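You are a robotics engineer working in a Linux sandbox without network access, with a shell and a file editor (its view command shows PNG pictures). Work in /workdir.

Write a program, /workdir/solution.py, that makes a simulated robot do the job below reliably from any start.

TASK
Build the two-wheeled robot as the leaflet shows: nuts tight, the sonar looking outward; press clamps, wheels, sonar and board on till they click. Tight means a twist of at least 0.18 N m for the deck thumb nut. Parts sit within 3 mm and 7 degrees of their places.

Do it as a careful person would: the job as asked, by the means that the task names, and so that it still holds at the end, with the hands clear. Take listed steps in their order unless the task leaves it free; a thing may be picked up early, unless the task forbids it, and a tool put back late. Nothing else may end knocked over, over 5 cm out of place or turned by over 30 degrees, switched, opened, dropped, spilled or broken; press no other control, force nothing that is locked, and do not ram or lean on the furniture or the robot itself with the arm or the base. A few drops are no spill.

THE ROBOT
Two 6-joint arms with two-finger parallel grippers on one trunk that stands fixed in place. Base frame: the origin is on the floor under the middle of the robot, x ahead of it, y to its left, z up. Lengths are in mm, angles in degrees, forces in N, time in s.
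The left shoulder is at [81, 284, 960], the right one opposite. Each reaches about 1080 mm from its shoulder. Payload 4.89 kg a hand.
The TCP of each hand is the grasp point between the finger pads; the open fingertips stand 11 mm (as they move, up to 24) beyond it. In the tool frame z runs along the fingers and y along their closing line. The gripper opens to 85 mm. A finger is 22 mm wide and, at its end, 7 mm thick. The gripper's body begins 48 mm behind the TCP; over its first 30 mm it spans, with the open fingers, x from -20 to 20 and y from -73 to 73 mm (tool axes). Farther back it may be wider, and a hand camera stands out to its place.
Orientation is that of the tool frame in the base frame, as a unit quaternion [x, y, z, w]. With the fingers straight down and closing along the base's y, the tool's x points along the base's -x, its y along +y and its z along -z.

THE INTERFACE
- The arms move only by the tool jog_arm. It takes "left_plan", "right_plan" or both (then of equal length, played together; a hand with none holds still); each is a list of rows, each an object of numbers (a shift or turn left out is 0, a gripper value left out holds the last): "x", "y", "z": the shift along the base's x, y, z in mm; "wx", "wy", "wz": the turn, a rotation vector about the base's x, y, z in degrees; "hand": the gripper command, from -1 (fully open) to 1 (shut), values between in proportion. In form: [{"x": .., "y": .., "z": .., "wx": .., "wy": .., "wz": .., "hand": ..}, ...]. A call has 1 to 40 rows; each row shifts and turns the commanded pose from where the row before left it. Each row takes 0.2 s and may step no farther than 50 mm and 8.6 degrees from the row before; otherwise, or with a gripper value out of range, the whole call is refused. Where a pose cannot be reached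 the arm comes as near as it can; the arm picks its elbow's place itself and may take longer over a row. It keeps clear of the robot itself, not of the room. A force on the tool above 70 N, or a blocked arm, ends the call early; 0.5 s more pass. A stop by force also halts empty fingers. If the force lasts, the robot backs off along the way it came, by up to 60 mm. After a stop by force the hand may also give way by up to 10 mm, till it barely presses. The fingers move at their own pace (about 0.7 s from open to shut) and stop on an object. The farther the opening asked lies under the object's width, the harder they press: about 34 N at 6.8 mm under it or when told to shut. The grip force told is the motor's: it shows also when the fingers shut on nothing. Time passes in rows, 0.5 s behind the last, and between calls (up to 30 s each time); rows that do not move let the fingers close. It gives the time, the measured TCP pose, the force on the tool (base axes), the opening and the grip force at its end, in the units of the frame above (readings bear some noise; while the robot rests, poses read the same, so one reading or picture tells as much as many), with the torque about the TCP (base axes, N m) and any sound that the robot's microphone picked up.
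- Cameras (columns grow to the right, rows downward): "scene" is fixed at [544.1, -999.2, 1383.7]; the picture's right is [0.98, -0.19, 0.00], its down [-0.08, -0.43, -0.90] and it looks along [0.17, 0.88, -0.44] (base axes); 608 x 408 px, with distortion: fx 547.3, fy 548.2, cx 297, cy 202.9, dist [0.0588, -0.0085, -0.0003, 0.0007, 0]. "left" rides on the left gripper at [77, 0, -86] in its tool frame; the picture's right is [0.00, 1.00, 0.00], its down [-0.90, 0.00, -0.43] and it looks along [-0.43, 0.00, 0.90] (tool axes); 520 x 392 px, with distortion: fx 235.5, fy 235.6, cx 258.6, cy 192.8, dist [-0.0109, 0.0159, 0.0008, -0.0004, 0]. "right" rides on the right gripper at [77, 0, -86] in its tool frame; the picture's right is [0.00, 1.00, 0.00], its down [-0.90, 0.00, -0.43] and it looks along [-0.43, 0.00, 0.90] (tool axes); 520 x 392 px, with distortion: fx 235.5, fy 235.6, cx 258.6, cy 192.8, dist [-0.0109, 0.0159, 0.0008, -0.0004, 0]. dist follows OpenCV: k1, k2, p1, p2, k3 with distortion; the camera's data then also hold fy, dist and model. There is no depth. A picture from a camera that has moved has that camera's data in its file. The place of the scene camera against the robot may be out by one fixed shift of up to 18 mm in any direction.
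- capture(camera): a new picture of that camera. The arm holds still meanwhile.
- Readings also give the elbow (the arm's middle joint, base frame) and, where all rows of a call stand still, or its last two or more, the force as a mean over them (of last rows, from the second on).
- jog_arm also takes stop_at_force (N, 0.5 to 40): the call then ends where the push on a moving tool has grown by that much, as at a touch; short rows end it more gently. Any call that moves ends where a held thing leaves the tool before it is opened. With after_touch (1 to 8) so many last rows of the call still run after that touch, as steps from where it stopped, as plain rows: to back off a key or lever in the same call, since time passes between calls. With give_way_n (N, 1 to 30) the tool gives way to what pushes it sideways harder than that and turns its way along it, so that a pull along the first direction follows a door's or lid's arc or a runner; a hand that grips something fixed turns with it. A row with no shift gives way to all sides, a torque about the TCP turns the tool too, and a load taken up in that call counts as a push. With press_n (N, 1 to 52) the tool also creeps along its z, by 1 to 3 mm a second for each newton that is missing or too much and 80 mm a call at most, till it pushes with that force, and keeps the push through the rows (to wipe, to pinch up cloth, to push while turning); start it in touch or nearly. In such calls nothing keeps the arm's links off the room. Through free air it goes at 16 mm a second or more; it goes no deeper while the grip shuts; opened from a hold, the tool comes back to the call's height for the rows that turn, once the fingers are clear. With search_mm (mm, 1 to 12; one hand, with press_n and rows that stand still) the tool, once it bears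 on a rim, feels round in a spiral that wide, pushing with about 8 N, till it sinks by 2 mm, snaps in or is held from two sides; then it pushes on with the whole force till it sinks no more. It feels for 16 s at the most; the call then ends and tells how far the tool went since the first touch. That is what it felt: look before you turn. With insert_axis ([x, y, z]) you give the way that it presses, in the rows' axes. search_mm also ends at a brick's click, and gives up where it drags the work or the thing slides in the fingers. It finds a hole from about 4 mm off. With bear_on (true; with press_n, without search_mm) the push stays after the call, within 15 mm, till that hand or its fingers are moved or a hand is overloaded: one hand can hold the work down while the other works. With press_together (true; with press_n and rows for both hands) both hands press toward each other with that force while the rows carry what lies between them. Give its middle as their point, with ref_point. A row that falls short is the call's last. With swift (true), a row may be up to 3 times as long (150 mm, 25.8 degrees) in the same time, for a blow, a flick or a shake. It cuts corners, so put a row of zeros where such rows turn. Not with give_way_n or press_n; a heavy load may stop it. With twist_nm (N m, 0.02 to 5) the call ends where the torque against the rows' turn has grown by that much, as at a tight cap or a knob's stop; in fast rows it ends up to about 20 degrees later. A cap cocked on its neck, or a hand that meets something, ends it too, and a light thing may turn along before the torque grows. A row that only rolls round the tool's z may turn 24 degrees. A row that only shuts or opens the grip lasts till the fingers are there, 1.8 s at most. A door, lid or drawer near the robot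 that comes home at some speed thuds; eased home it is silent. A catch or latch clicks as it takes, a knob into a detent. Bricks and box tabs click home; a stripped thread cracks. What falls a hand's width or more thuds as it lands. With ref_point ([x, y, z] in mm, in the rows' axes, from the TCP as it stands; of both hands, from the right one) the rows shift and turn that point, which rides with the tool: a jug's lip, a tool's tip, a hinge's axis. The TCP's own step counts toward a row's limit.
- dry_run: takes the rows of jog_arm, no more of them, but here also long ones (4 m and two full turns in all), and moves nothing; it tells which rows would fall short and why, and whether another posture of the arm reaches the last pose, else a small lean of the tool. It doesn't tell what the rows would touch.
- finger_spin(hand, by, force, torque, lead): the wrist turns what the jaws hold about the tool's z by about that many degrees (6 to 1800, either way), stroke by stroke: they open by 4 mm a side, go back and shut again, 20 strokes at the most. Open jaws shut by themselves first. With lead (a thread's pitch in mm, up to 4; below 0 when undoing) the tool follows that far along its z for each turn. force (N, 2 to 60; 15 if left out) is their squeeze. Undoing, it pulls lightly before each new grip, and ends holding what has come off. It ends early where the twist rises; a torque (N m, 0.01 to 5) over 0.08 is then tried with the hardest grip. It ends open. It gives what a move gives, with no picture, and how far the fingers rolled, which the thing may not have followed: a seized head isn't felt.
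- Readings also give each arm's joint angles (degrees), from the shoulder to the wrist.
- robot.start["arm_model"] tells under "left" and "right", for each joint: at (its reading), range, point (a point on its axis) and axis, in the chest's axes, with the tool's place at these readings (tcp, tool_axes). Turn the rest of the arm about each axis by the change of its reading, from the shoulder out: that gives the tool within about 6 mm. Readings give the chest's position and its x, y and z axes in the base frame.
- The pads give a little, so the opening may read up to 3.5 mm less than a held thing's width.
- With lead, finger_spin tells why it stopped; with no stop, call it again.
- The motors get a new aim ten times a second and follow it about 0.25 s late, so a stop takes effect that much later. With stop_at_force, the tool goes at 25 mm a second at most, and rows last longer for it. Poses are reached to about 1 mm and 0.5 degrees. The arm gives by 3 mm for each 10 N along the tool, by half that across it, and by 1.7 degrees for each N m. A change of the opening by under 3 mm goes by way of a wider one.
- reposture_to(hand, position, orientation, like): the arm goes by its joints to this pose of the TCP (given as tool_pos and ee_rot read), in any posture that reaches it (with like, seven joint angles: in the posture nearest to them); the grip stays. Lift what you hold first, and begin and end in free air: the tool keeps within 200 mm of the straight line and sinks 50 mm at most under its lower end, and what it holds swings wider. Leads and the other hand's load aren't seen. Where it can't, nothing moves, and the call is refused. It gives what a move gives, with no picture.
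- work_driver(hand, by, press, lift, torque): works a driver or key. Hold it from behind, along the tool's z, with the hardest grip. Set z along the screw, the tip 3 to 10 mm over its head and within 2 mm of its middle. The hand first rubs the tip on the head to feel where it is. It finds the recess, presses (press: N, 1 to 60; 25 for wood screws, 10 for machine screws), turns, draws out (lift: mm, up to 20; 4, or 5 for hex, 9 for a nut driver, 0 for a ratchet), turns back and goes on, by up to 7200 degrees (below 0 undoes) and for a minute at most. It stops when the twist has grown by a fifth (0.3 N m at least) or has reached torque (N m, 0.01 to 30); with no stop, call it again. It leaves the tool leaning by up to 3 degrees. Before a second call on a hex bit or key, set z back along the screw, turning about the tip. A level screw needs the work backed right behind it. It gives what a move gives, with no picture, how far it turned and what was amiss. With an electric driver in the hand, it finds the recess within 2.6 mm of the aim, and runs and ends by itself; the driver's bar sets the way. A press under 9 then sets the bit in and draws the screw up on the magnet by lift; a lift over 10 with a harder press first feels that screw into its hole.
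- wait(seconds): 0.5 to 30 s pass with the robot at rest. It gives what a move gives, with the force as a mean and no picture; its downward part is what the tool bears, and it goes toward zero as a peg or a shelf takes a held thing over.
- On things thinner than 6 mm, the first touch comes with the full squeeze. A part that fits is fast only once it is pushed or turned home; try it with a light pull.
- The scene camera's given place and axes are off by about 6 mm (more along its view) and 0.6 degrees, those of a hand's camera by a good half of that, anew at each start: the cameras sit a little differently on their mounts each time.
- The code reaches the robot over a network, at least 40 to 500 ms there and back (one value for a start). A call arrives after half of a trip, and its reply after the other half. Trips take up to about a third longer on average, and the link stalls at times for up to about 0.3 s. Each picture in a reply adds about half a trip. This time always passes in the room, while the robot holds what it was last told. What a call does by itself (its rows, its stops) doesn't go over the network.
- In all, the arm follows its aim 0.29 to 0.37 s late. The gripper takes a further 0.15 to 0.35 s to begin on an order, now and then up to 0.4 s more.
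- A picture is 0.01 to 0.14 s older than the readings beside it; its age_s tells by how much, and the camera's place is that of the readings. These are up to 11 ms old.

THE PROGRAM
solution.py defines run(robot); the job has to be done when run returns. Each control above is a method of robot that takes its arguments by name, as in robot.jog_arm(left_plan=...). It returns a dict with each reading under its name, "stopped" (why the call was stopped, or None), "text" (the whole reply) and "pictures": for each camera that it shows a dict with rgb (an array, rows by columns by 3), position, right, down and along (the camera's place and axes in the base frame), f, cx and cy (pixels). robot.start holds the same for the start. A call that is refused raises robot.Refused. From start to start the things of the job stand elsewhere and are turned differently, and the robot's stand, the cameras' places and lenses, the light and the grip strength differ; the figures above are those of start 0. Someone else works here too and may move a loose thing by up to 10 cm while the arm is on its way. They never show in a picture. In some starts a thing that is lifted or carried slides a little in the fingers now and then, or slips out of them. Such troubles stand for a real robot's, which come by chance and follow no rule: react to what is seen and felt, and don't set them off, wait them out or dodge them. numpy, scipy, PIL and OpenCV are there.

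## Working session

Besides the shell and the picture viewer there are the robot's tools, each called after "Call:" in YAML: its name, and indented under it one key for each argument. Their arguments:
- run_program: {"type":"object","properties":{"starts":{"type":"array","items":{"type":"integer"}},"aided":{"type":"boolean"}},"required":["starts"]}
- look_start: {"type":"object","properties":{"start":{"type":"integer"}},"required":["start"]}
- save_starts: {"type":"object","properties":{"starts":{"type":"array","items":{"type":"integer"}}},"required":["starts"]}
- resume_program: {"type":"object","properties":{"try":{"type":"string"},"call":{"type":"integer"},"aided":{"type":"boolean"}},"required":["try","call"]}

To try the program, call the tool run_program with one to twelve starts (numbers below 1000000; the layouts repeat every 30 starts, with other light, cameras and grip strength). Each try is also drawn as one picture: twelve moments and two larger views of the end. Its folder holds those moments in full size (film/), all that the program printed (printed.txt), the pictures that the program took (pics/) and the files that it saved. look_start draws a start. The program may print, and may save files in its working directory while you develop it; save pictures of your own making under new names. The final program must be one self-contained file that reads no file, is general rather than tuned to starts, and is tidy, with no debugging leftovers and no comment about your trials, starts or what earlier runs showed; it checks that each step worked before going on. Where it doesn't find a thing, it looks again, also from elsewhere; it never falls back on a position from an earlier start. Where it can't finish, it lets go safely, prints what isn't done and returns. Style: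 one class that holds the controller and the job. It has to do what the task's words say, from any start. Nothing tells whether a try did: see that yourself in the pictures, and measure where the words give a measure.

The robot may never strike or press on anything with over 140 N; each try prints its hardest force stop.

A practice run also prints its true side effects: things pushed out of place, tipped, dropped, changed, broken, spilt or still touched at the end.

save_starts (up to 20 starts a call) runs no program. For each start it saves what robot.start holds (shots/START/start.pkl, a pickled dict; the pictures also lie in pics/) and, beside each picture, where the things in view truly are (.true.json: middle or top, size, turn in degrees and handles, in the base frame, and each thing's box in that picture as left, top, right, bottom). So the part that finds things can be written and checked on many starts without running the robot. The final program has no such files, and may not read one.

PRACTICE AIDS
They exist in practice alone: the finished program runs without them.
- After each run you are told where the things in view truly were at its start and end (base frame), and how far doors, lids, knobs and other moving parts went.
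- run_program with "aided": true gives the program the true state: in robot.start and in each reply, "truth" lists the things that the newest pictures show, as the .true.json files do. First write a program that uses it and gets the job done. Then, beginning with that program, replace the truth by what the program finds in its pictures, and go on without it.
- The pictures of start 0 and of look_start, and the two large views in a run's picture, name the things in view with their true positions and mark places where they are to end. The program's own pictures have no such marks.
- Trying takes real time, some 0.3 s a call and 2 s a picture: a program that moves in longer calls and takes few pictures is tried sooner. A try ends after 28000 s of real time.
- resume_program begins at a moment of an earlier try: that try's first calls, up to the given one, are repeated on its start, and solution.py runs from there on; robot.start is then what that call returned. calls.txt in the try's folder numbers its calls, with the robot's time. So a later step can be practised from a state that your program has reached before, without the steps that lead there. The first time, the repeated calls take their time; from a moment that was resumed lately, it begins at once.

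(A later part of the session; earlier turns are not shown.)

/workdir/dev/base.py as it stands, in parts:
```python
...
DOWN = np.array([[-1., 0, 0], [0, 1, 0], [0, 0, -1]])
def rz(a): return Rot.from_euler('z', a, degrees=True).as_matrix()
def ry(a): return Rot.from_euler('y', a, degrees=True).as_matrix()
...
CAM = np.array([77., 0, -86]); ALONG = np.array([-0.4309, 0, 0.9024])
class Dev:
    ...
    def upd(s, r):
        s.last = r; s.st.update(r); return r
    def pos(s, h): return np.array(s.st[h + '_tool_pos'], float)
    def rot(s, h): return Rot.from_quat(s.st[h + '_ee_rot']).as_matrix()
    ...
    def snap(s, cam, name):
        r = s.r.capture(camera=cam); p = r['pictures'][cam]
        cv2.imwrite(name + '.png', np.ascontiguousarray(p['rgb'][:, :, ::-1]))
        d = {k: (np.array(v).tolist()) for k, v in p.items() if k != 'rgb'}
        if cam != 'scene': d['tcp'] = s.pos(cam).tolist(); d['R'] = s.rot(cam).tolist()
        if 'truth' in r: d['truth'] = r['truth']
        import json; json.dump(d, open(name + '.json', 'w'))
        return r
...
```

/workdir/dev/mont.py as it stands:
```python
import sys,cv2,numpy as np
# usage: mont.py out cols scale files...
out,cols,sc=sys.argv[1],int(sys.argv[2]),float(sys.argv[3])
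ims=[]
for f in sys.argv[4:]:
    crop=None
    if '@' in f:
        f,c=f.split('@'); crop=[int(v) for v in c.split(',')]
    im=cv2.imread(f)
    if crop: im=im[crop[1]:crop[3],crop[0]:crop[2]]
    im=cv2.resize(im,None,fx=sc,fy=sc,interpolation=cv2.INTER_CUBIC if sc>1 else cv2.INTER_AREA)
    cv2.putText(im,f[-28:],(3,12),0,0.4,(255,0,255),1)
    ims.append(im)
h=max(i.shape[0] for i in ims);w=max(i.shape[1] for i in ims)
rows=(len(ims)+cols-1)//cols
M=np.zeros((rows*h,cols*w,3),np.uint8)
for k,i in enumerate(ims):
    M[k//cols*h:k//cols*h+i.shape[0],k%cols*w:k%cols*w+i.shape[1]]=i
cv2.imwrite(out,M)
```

View /tmp/leafA.png

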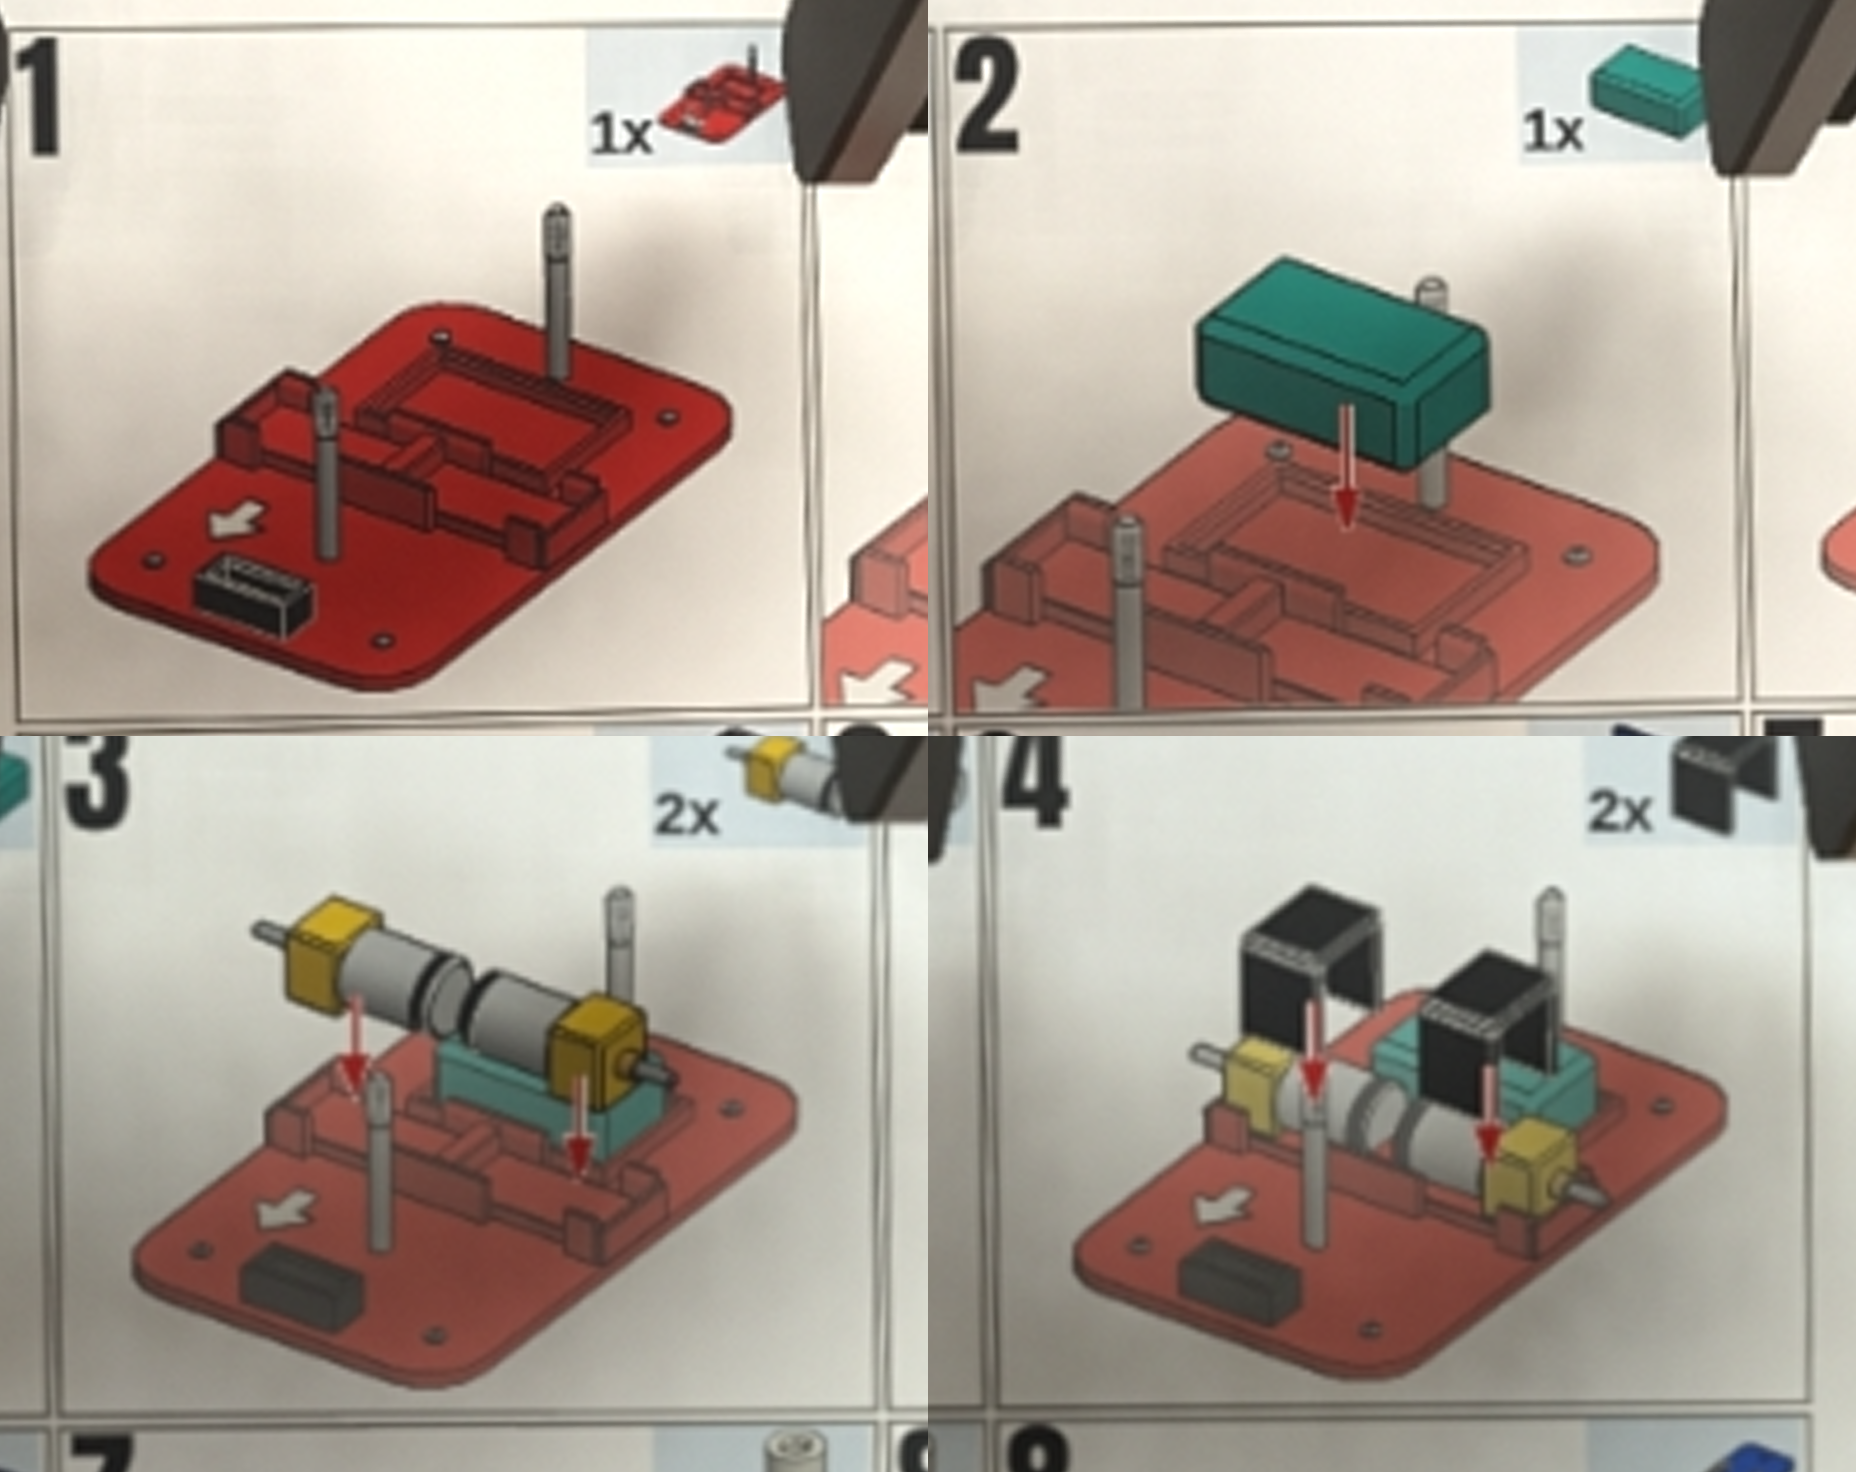

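View /tmp/leafB.png

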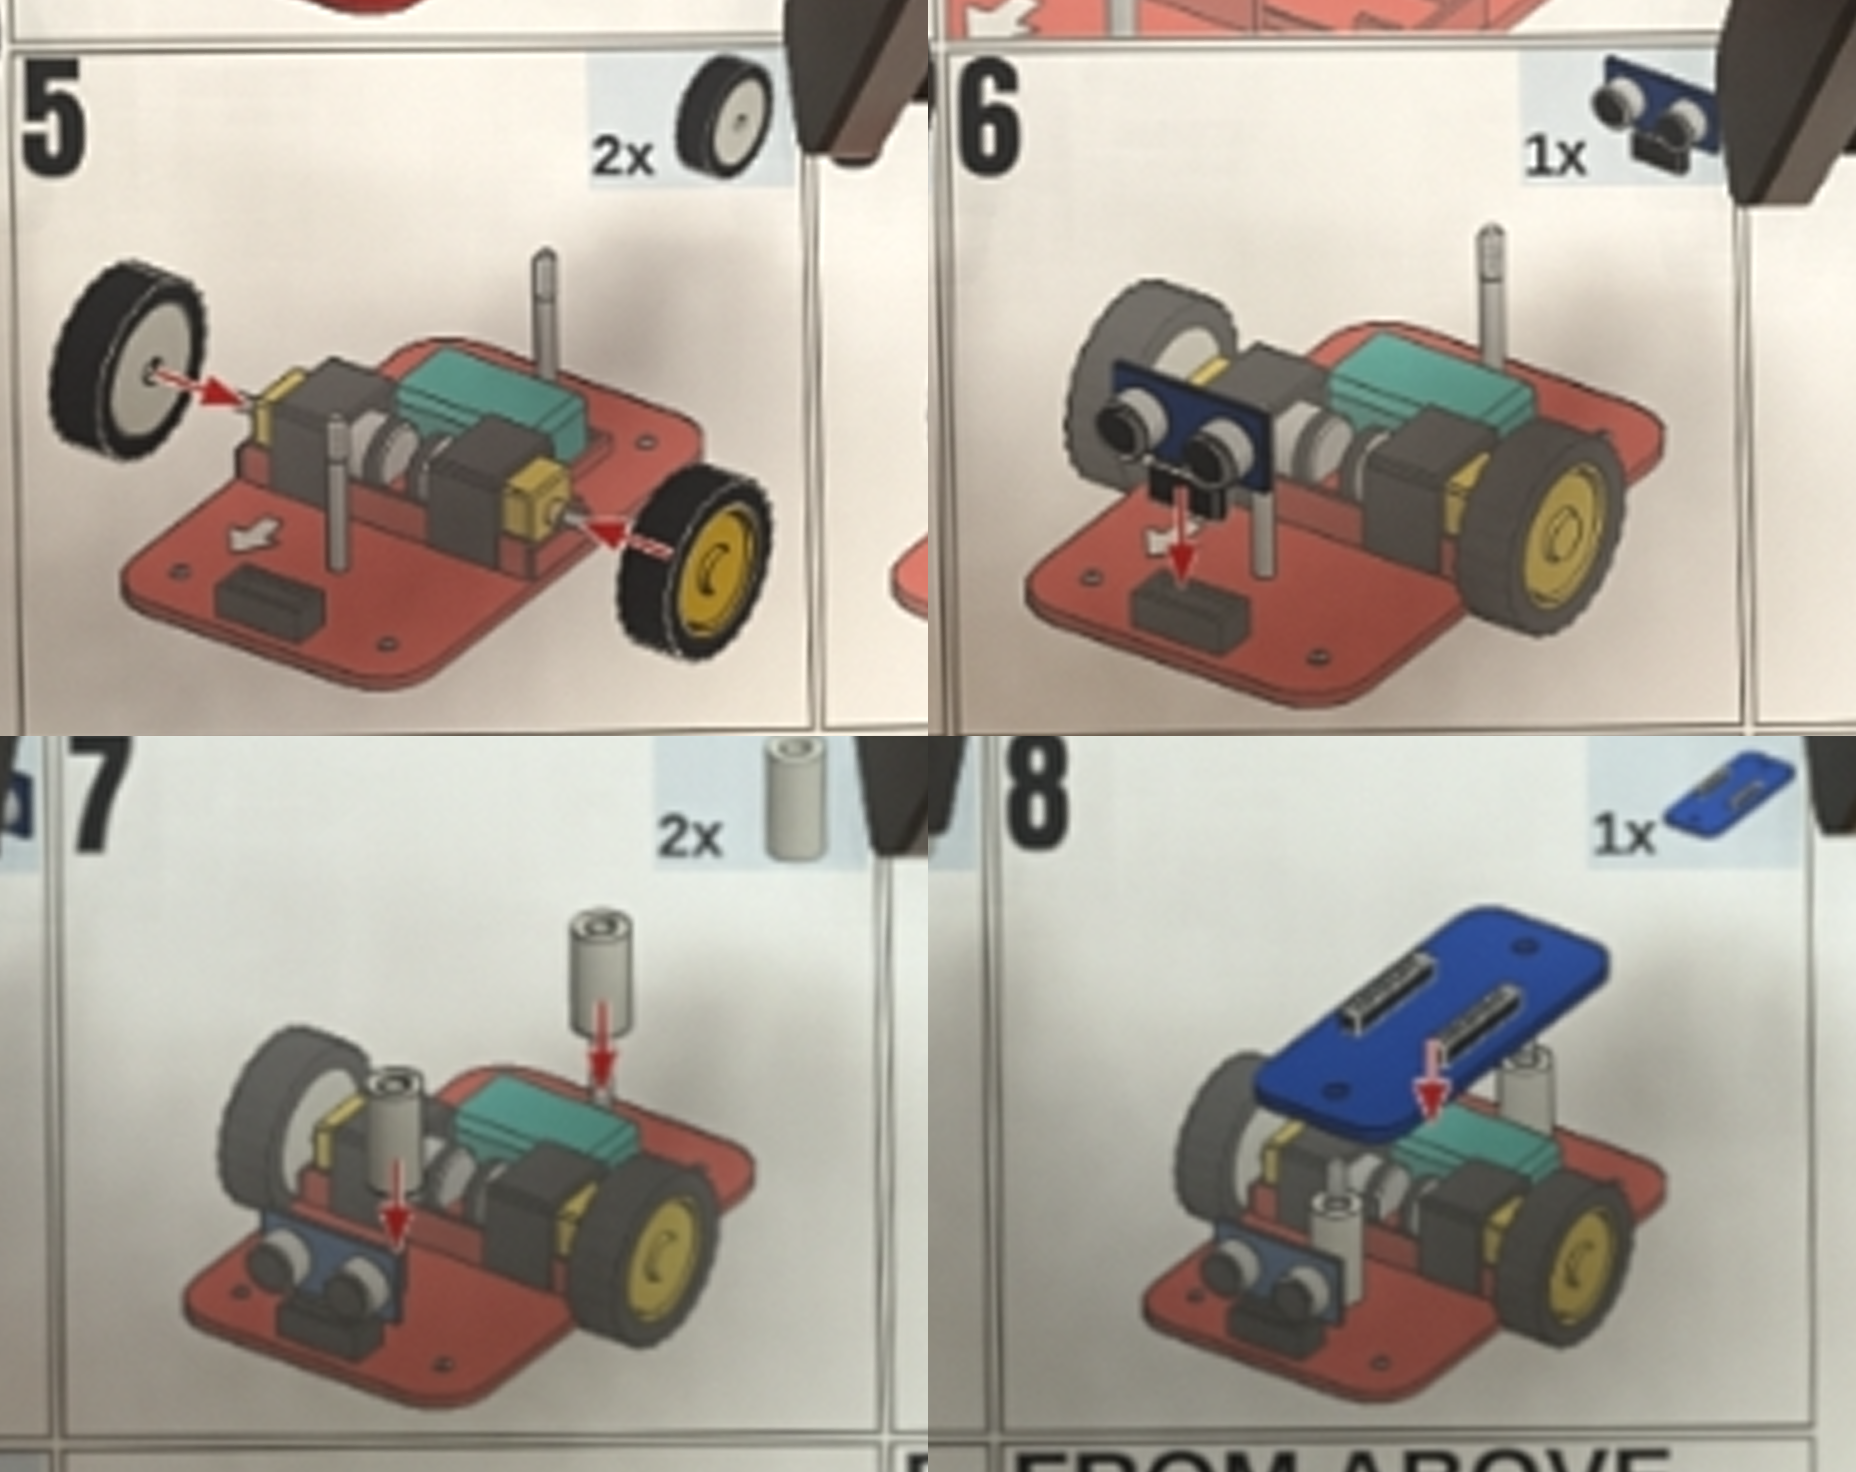

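View /tmp/leafC.png

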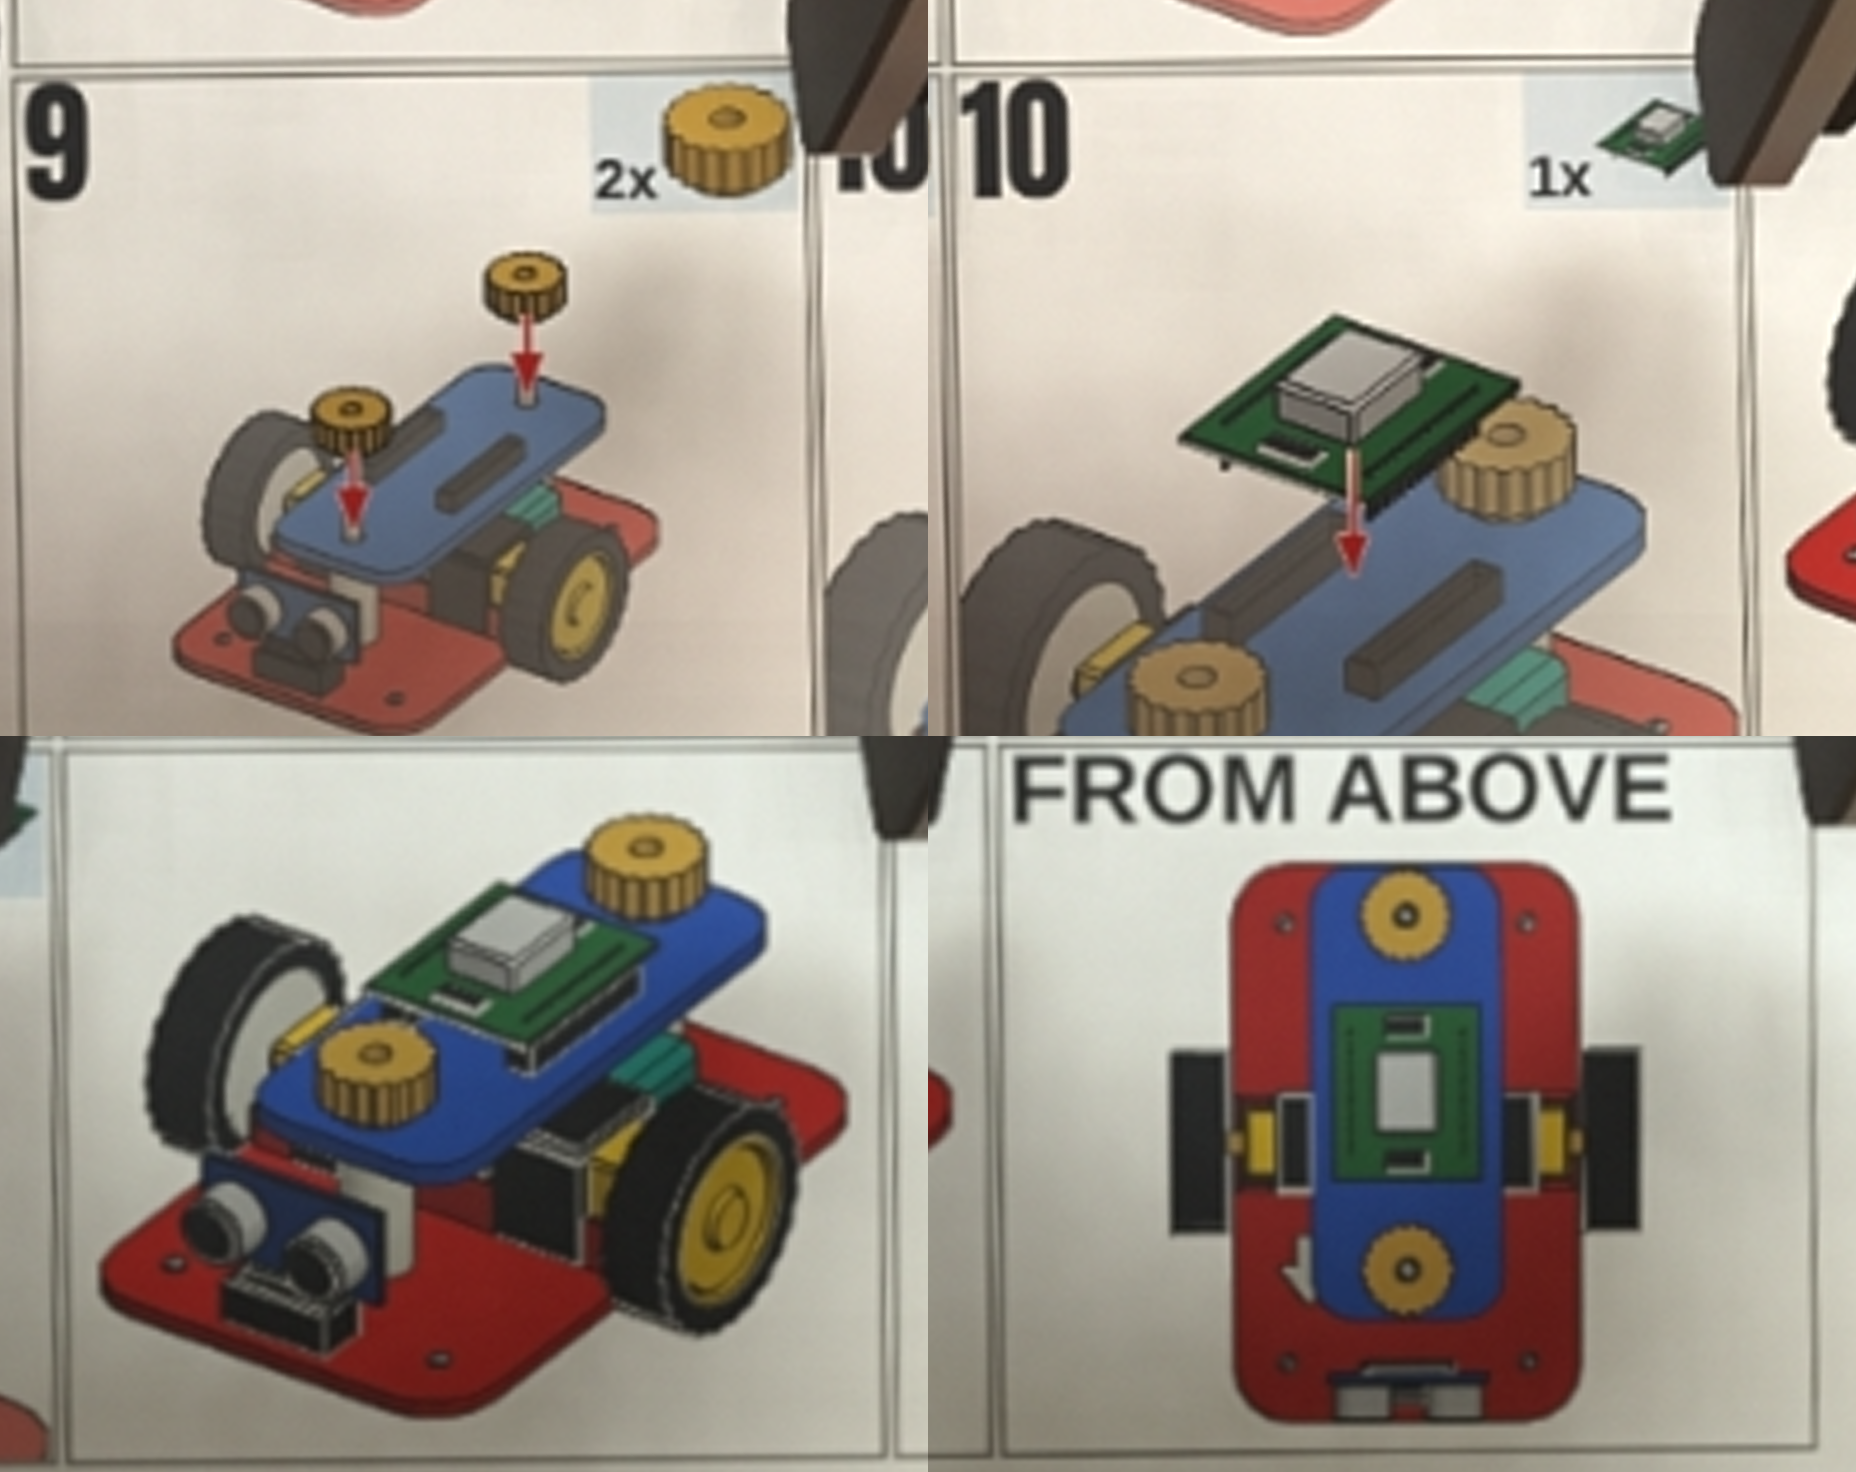

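Call:
save_starts:
  starts: [34,64,94,124,154,184,214,244,274,304,31,61,91,121,151,181,211,241,271,301]

```text
shots/34: start.pkl, pics/000_scene.true.json, pics/000_right.true.json, pics/000_left.true.json
shots/64: start.pkl, pics/000_scene.true.json, pics/000_right.true.json, pics/000_left.true.json
shots/94: start.pkl, pics/000_scene.true.json, pics/000_right.true.json, pics/000_left.true.json
shots/124: start.pkl, pics/000_scene.true.json, pics/000_right.true.json, pics/000_left.true.json
shots/154: start.pkl, pics/000_scene.true.json, pics/000_right.true.json, pics/000_left.true.json
shots/184: start.pkl, pics/000_scene.true.json, pics/000_right.true.json, pics/000_left.true.json
shots/214: start.pkl, pics/000_scene.true.json, pics/000_right.true.json, pics/000_left.true.json
shots/244: start.pkl, pics/000_scene.true.json, pics/000_right.true.json, pics/000_left.true.json
shots/274: start.pkl, pics/000_scene.true.json, pics/000_right.true.json, pics/000_left.true.json
shots/304: start.pkl, pics/000_scene.true.json, pics/000_right.true.json, pics/000_left.true.json
shots/31: start.pkl, pics/000_scene.true.json, pics/000_right.true.json, pics/000_left.true.json
shots/61: start.pkl, pics/000_scene.true.json, pics/000_right.true.json, pics/000_left.true.json
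shots/91: start.pkl, pics/000_scene.true.json, pics/000_right.true.json, pics/000_left.true.json
shots/121: start.pkl, pics/000_scene.true.json, pics/000_right.true.json, pics/000_left.true.json
shots/151: start.pkl, pics/000_scene.true.json, pics/000_right.true.json, pics/000_left.true.json
shots/181: start.pkl, pics/000_scene.true.json, pics/000_right.true.json, pics/000_left.true.json
shots/211: start.pkl, pics/000_scene.true.json, pics/000_right.true.json, pics/000_left.true.json
shots/241: start.pkl, pics/000_scene.true.json, pics/000_right.true.json, pics/000_left.true.json
shots/271: start.pkl, pics/000_scene.true.json, pics/000_right.true.json, pics/000_left.true.json
shots/301: start.pkl, pics/000_scene.true.json, pics/000_right.true.json, pics/000_left.true.json
```

```bash
cd /workdir; cat > dev/sharp.py <<'E'
import cv2,numpy as np,json,sys,pickle
for s in sys.argv[1:]:
    o=[]
    for c in ('left','right'):
        im=cv2.imread(f'shots/{s}/pics/000_{c}.png'); g=cv2.cvtColor(im,cv2.COLOR_BGR2GRAY).astype(float)
        gx=np.hypot(cv2.Sobel(g,-1,1,0),cv2.Sobel(g,-1,0,1)); l=abs(cv2.Laplacian(g,-1))
        m=gx>np.percentile(gx,98)
        o.append(f"{c} sh {l[m].mean()/gx[m].mean():.3f} mean {g.mean():.0f}")
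    t=json.load(open(f'shots/{s}/pics/000_scene.true.json'))['things']
    d=pickle.load(open(f'shots/{s}/start.pkl','rb'))
    print(s,*o,[(a['centre'],a['yaw']) for a in t if a['name'] in('robot chassis','sonar head')],d['left_tool_pos'],d['pictures']['scene']['position'],sep=' | ')
E
python3 dev/sharp.py 4 34 64 94 124 154 184 214 244 274 304 1 31 61 91 121 151 181 211 241 271 301
```

```text
4 | left sh 0.152 mean 157 | right sh 0.104 mean 167 | [([683.0, -76.0, 770.0], -90.0), ([642.0, -369.0, 751.0], 112.0)] | [632.1, 265.8, 1069.0] | [ 373.9  792.2 1068.1]
34 | left sh 0.189 mean 148 | right sh 0.074 mean 160 | [([683.0, -76.0, 770.0], -90.0), ([642.0, -369.0, 751.0], 112.0)] | [663.4, 257.2, 991.8] | [ 211.8  711.5 1172.5]
64 | left sh 0.134 mean 177 | right sh 0.083 mean 168 | [([683.0, -76.0, 770.0], -90.0), ([642.0, -369.0, 751.0], 112.0)] | [534.1, 170.0, 1013.8] | [ 182.2  722.5 1072.8]
94 | left sh 0.072 mean 161 | right sh 0.056 mean 146 | [([683.0, -76.0, 770.0], -90.0), ([642.0, -369.0, 751.0], 112.0)] | [601.9, 217.6, 1036.6] | [ 319.9 -909.4 1079.4]
124 | left sh 0.068 mean 163 | right sh 0.132 mean 153 | [([683.0, -76.0, 770.0], -90.0), ([642.0, -369.0, 751.0], 112.0)] | [614.9, 192.0, 1055.9] | [ -28.   911.6 1400.7]
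154 | left sh 0.069 mean 152 | right sh 0.197 mean 137 | [([683.0, -76.0, 770.0], -90.0), ([642.0, -369.0, 751.0], 112.0)] | [540.7, 148.7, 1069.8] | [  21.1  608.6 1115. ]
184 | left sh 0.105 mean 160 | right sh 0.072 mean 172 | [([683.0, -76.0, 770.0], -90.0), ([642.0, -369.0, 751.0], 112.0)] | [516.5, 217.9, 1063.4] | [ -25.7 -688.1 1153.3]
214 | left sh 0.054 mean 158 | right sh 0.104 mean 150 | [([683.0, -76.0, 770.0], -90.0), ([642.0, -369.0, 751.0], 112.0)] | [628.9, 170.9, 1032.2] | [ 346.3  780.4 1095.1]
244 | left sh 0.174 mean 153 | right sh 0.130 mean 154 | [([683.0, -76.0, 770.0], -90.0), ([642.0, -369.0, 751.0], 112.0)] | [676.7, 228.6, 992.5] | [  157.2 -1204.7  1203.5]
274 | left sh 0.127 mean 182 | right sh 0.133 mean 162 | [([683.0, -76.0, 770.0], -90.0), ([642.0, -369.0, 751.0], 112.0)] | [638.1, 262.0, 1039.8] | [ 118.7  688.1 1069.6]
304 | left sh 0.094 mean 157 | right sh 0.069 mean 154 | [([683.0, -76.0, 770.0], -90.0), ([642.0, -369.0, 751.0], 112.0)] | [642.8, 193.4, 989.9] | [  29.7  623.4 1084. ]
1 | left sh 0.061 mean 150 | right sh 0.107 mean 155 | [([729.0, -119.0, 770.0], -90.0), ([534.0, -318.0, 747.0], -90.0)] | [557.0, 64.3, 1090.6] | [ 406.2 -902.7 1163.7]
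31 | left sh 0.195 mean 138 | right sh 0.136 mean 144 | [([729.0, -119.0, 770.0], -90.0), ([534.0, -318.0, 747.0], -90.0)] | [579.9, 168.6, 988.3] | [  74.2 -755.5 1068.3]
61 | left sh 0.093 mean 148 | right sh 0.098 mean 178 | [([729.0, -119.0, 770.0], -90.0), ([534.0, -318.0, 747.0], -90.0)] | [638.9, 191.5, 1035.8] | [-127.8 -947.4 1374.7]
91 | left sh 0.106 mean 141 | right sh 0.075 mean 167 | [([729.0, -119.0, 770.0], -90.0), ([534.0, -318.0, 747.0], -90.0)] | [653.5, 186.7, 1064.7] | [  46.8  512.6 1256.4]
121 | left sh 0.109 mean 160 | right sh 0.111 mean 129 | [([729.0, -119.0, 770.0], -90.0), ([534.0, -318.0, 747.0], -90.0)] | [641.7, 81.4, 1006.6] | [ 149.5 -778.1 1183.9]
151 | left sh 0.101 mean 181 | right sh 0.084 mean 177 | [([729.0, -119.0, 770.0], -90.0), ([534.0, -318.0, 747.0], -90.0)] | [652.1, 169.7, 1014.5] | [ 336.3  693.6 1269.1]
181 | left sh 0.083 mean 165 | right sh 0.173 mean 148 | [([729.0, -119.0, 770.0], -90.0), ([534.0, -318.0, 747.0], -90.0)] | [600.6, 191.6, 1014.4] | [  32.3 -722.  1054.1]
211 | left sh 0.207 mean 167 | right sh 0.063 mean 174 | [([729.0, -119.0, 770.0], -90.0), ([534.0, -318.0, 747.0], -90.0)] | [555.1, 77.8, 1051.6] | [  -79.2 -1070.8  1148.6]
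241 | left sh 0.104 mean 155 | right sh 0.113 mean 152 | [([729.0, -119.0, 770.0], -90.0), ([534.0, -318.0, 747.0], -90.0)] | [549.1, 113.6, 1078.3] | [ 111.6  567.6 1262. ]
271 | left sh 0.194 mean 111 | right sh 0.184 mean 154 | [([729.0, -119.0, 770.0], -90.0), ([534.0, -318.0, 747.0], -90.0)] | [551.3, 100.4, 1052.9] | [   68.3 -1132.9  1245.6]
301 | left sh 0.076 mean 161 | right sh 0.092 mean 144 | [([729.0, -119.0, 770.0], -90.0), ([534.0, -318.0, 747.0], -90.0)] | [618.7, 184.2, 1067.2] | [  83.  -719.1 1204.8]
```

```bash
cd /workdir; cat >> dev/base.py <<'E'
    def yawtilt(s, h):
        R = s.rot(h); y = R[:, 1]
        yaw = np.degrees(np.arctan2(-y[0], y[1]))
        z = rz(-yaw) @ R[:, 2]
        return yaw, np.degrees(np.arctan2(z[0], -z[2]))
    def fly(s, h, p, yaw, tilt=0, hand=None, **kw):
        y0, t0 = s.yawtilt(h); p0 = s.pos(h); p = np.array(p, float)
        n = int(max(1, np.ceil(np.linalg.norm(p - p0) / 45), np.ceil(np.hypot(yaw - y0, tilt - t0) / 8)))
        rows = []; P, R = p0, s.rot(h)
        for i in range(1, n + 1):
            a = i / n; P1 = p0 + a * (p - p0); R1 = ori(y0 + a * (yaw - y0), t0 + a * (tilt - t0))
            rows += s.rows(P, R, P1, R1, 49, 8.5, hand); P, R = P1, R1
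        for i in range(0, len(rows), 40):
            r = s.upd(s.r.jog_arm(**{h + '_plan': rows[i:i + 40]}, **kw))
            if r['stopped']: print('STOP', r['stopped']); break
        return r
    def view(s, h, target, yaw, tilt, dist):
        R = ori(yaw, tilt)
        return s.fly(h, np.array(target, float) - R @ ALONG * dist - R @ CAM, yaw, tilt)
def ori(yaw, tilt=0): return rz(yaw) @ ry(-tilt) @ DOWN
E
cat dev/base.py > solution.py; cat >> solution.py <<'E'

def run(robot):
    d = Dev(robot)
    d.fly('left', [500, 400, 1000], 0)
    def orbit(h, name, c, dist=140, views=((-90, 30), (-90, 0), (0, -25), (0, 0), (0, 35), (90, 30), (90, 0))):
        for i, (y, t) in enumerate(views):
            d.view(h, c, y, t, dist + (25 if t < 0 else 0)); d.snap(h, f'{name}{i}')
        d.fly(h, d.pos(h) + [0, 0, 70], *d.yawtilt(h))
    d.fly('right', [650, -200, 950], 0)
    orbit('right', 'chassis', [729, -119, 765], 165, ((-90, 30), (-90, 0), (-45, 30), (0, -25), (0, 0), (0, 45), (45, 30), (90, 30), (90, 0), (90, 50), (150, 0)))
    orbit('right', 'deck', [563, -44, 746], 150)
    orbit('right', 'sonar', [534, -318, 747], 140, ((-150, 25), (-90, 45), (-90, 0), (0, -25), (0, 0), (0, 45), (90, 40), (90, 0), (150, 25)))
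    orbit('right', 'motor', [625, -258, 754])
    orbit('right', 'wheel', [625, -375, 775], 150)
    orbit('right', 'clamp', [700, -375, 765], 150)
    d.fly('right', [800, -430, 900], 0)
    orbit('right', 'board', [923, -387, 749], 140, ((0, 0), (0, 45), (45, 20), (90, 20)))
    d.fly('right', [700, -450, 900], 0)
    orbit('right', 'nut', [739, -437, 750], 135, ((0, -25), (90, 0), (90, 40)))
    orbit('right', 'pillar', [588, -461, 760], 140, ((0, -25), (0, 0), (0, 40)))
    d.fly('left', [528, 171, 900], 0)
    orbit('left', 'battery', [528, 171, 755], 140)
E
```

```text
(no output)
```

Call:
run_program:
  starts: [271]
  aided: true

```text
start 271: the program ran to its end; ended at 213 s after 145 calls; force stops 0; side effects: none; picture: runs/007_start271/film.png
truly, at the start (base frame, mm): robot chassis middle [729.0, -119.0, 770.0], turned -90.0 degrees; drive motor middle [625.0, 98.0, 754.0], turned -96.0 degrees; deck pillar middle [774.0, 314.0, 756.0], turned 65.0 degrees; drive motor middle [625.0, -258.0, 754.0], turned -87.0 degrees; deck pillar middle [588.0, -461.0, 756.0], turned 126.0 degrees; battery pack middle [528.0, 171.0, 750.0], turned 88.0 degrees; top deck middle [563.0, -44.0, 746.0], turned 48.0 degrees; motor clamp middle [684.0, 205.0, 758.0], turned -134.0 degrees; motor clamp middle [700.0, -375.0, 758.0], turned 130.0 degrees; drive wheel middle [625.0, 215.0, 770.0], turned 72.0 degrees; drive wheel middle [625.0, -375.0, 770.0], turned 69.0 degrees; deck thumb nut middle [594.0, 175.0, 751.0], turned 90.0 degrees; deck thumb nut middle [739.0, -437.0, 747.0], turned -155.0 degrees; control board middle [923.0, -387.0, 749.0], turned -6.0 degrees; sonar head middle [534.0, -318.0, 747.0], turned -90.0 degrees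; second robot tray middle [690.0, -305.0, 747.0], turned -90.0 degrees
truly, at the end (base frame, mm): robot chassis middle [729.0, -119.0, 770.0], turned -90.0 degrees; drive motor middle [625.0, 98.0, 754.0], turned -96.0 degrees; deck pillar middle [774.0, 314.0, 756.0], turned 65.0 degrees; drive motor middle [625.0, -258.0, 754.0], turned -87.0 degrees; deck pillar middle [588.0, -461.0, 756.0], turned 126.0 degrees; battery pack middle [538.0, 223.0, 750.0], turned 88.0 degrees; top deck middle [563.0, -44.0, 746.0], turned 48.0 degrees; motor clamp middle [684.0, 205.0, 758.0], turned -134.0 degrees; motor clamp middle [700.0, -375.0, 758.0], turned 130.0 degrees; drive wheel middle [625.0, 215.0, 770.0], turned 72.0 degrees; drive wheel middle [625.0, -375.0, 770.0], turned 69.0 degrees; deck thumb nut middle [594.0, 175.0, 751.0], turned 90.0 degrees; deck thumb nut middle [739.0, -437.0, 747.0], turned -155.0 degrees; control board middle [923.0, -387.0, 749.0], turned -6.0 degrees; sonar head middle [534.0, -318.0, 747.0], turned -90.0 degrees; first robot tray middle [690.0, 145.0, 747.0], turned -90.0 degrees
```

```bash
cd /workdir/runs/007_start271; python3 ../../dev/mont.py /tmp/m.png 2 2.6 chassis{0,3,5,9}.png@80,30,440,310
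```

```text
(no output)
```

View /tmp/m.png

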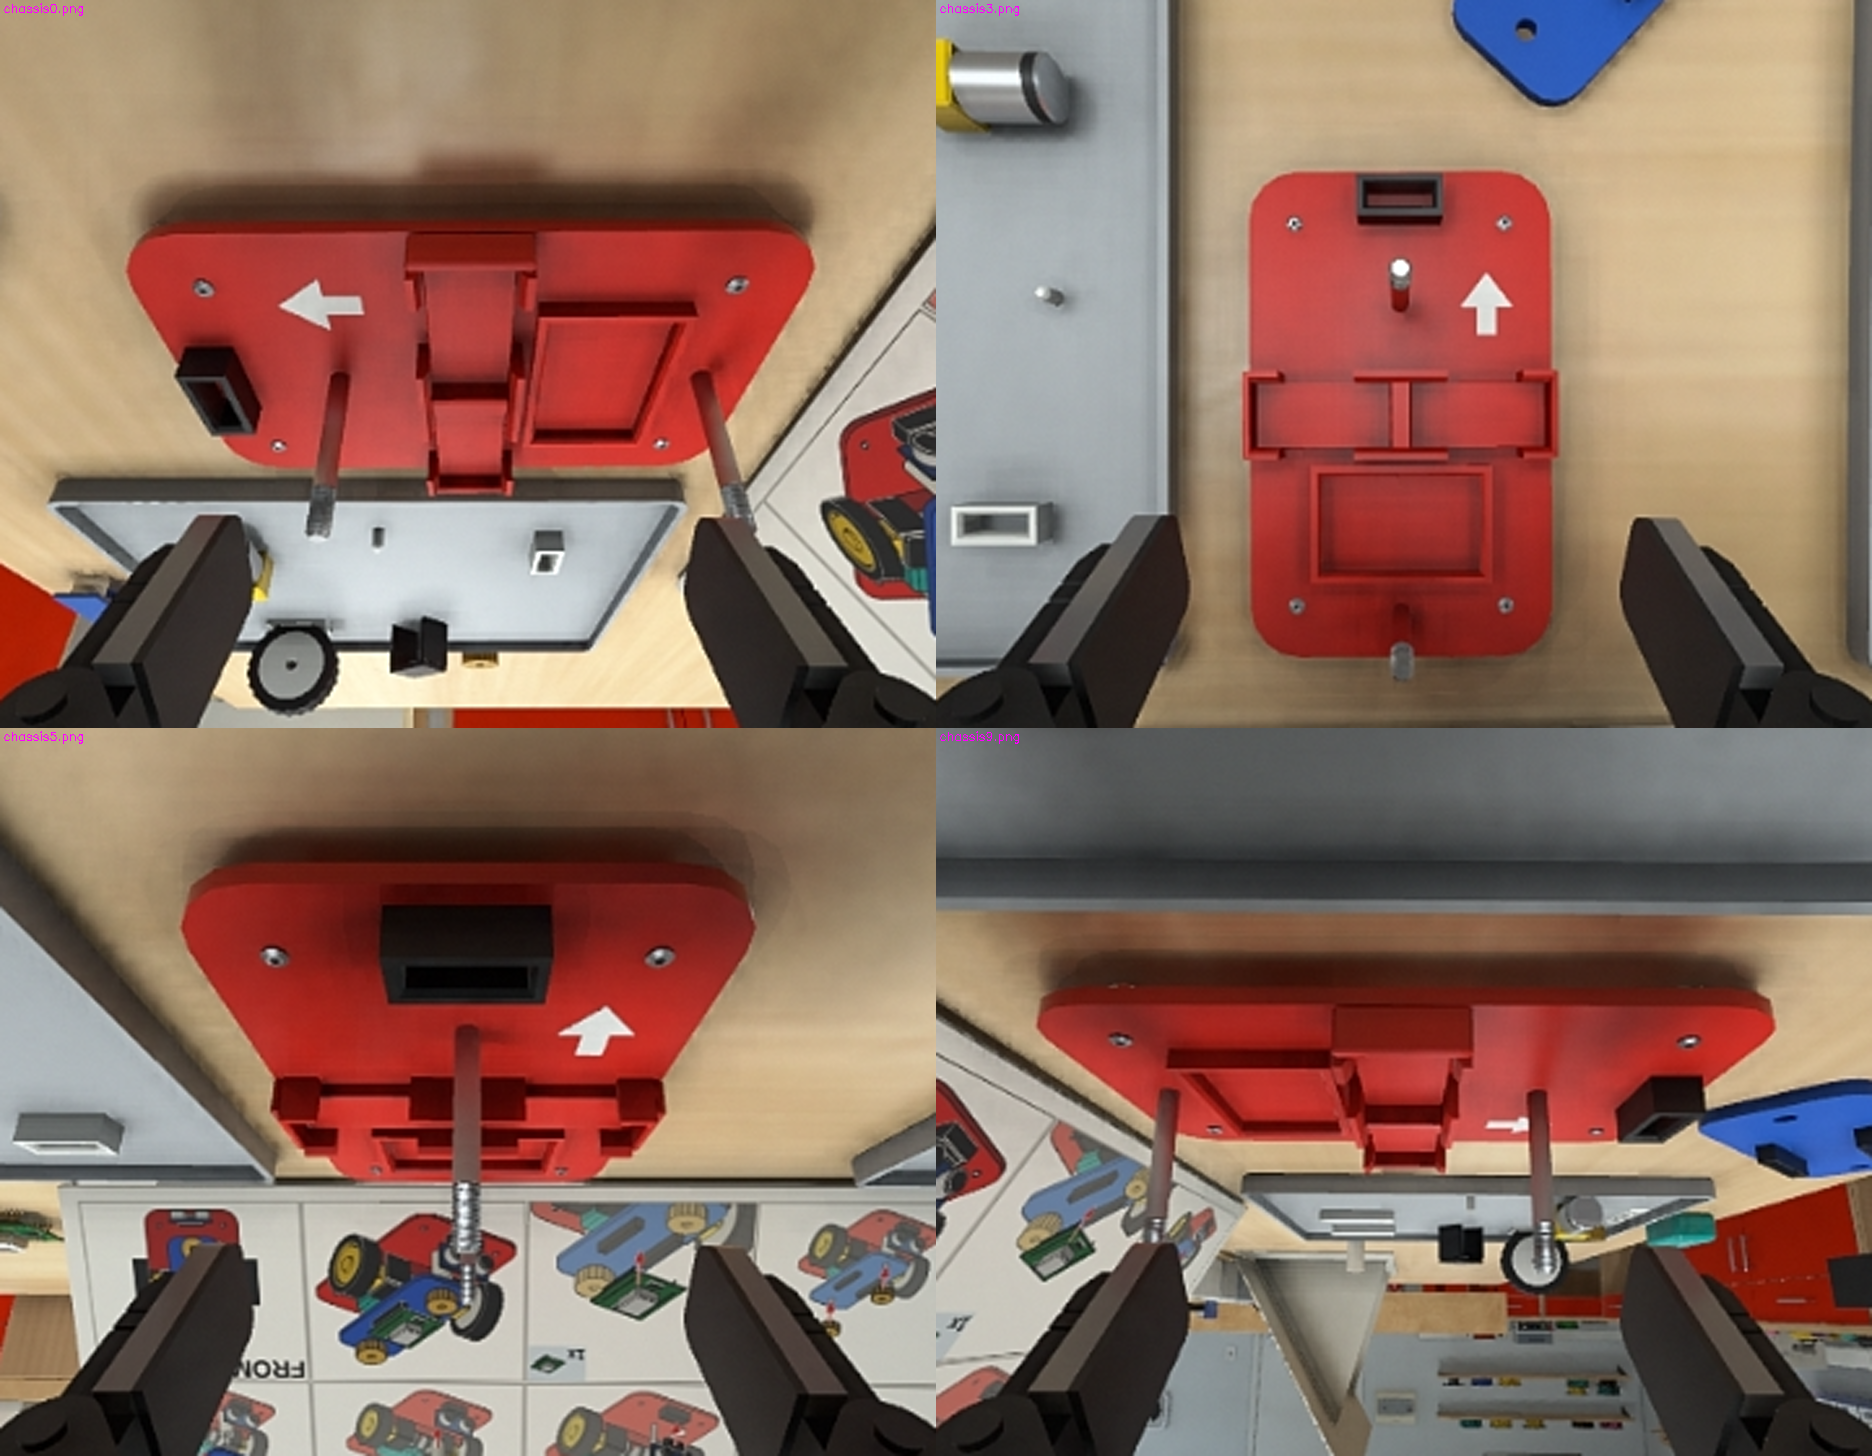

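```bash
cd /workdir/runs/007_start271; python3 ../../dev/mont.py /tmp/m.png 4 3.2 sonar{0,1,2,3,5,6,7,8}.png@185,130,335,255 motor{0,2,4,5}.png@185,130,335,255 clamp{0,2,4,5}.png@185,115,335,240;  python3 ../../dev/mont.py /tmp/m2.png 4 3.2 wheel{0,2,4,5}.png@185,125,335,255 board{0,1,2,3}.png@185,125,335,255 nut{0,1,2}.png@185,125,335,255 pillar{0,1,2}.png@185,125,335,255 battery{1,3}.png@285,125,435,255; python3 ../../dev/mont.py /tmp/m3.png 3 2.4 deck{0,2,3,4,5}.png@130,70,390,300 battery4.png@260,70,520,300
```

```text
(no output)
```

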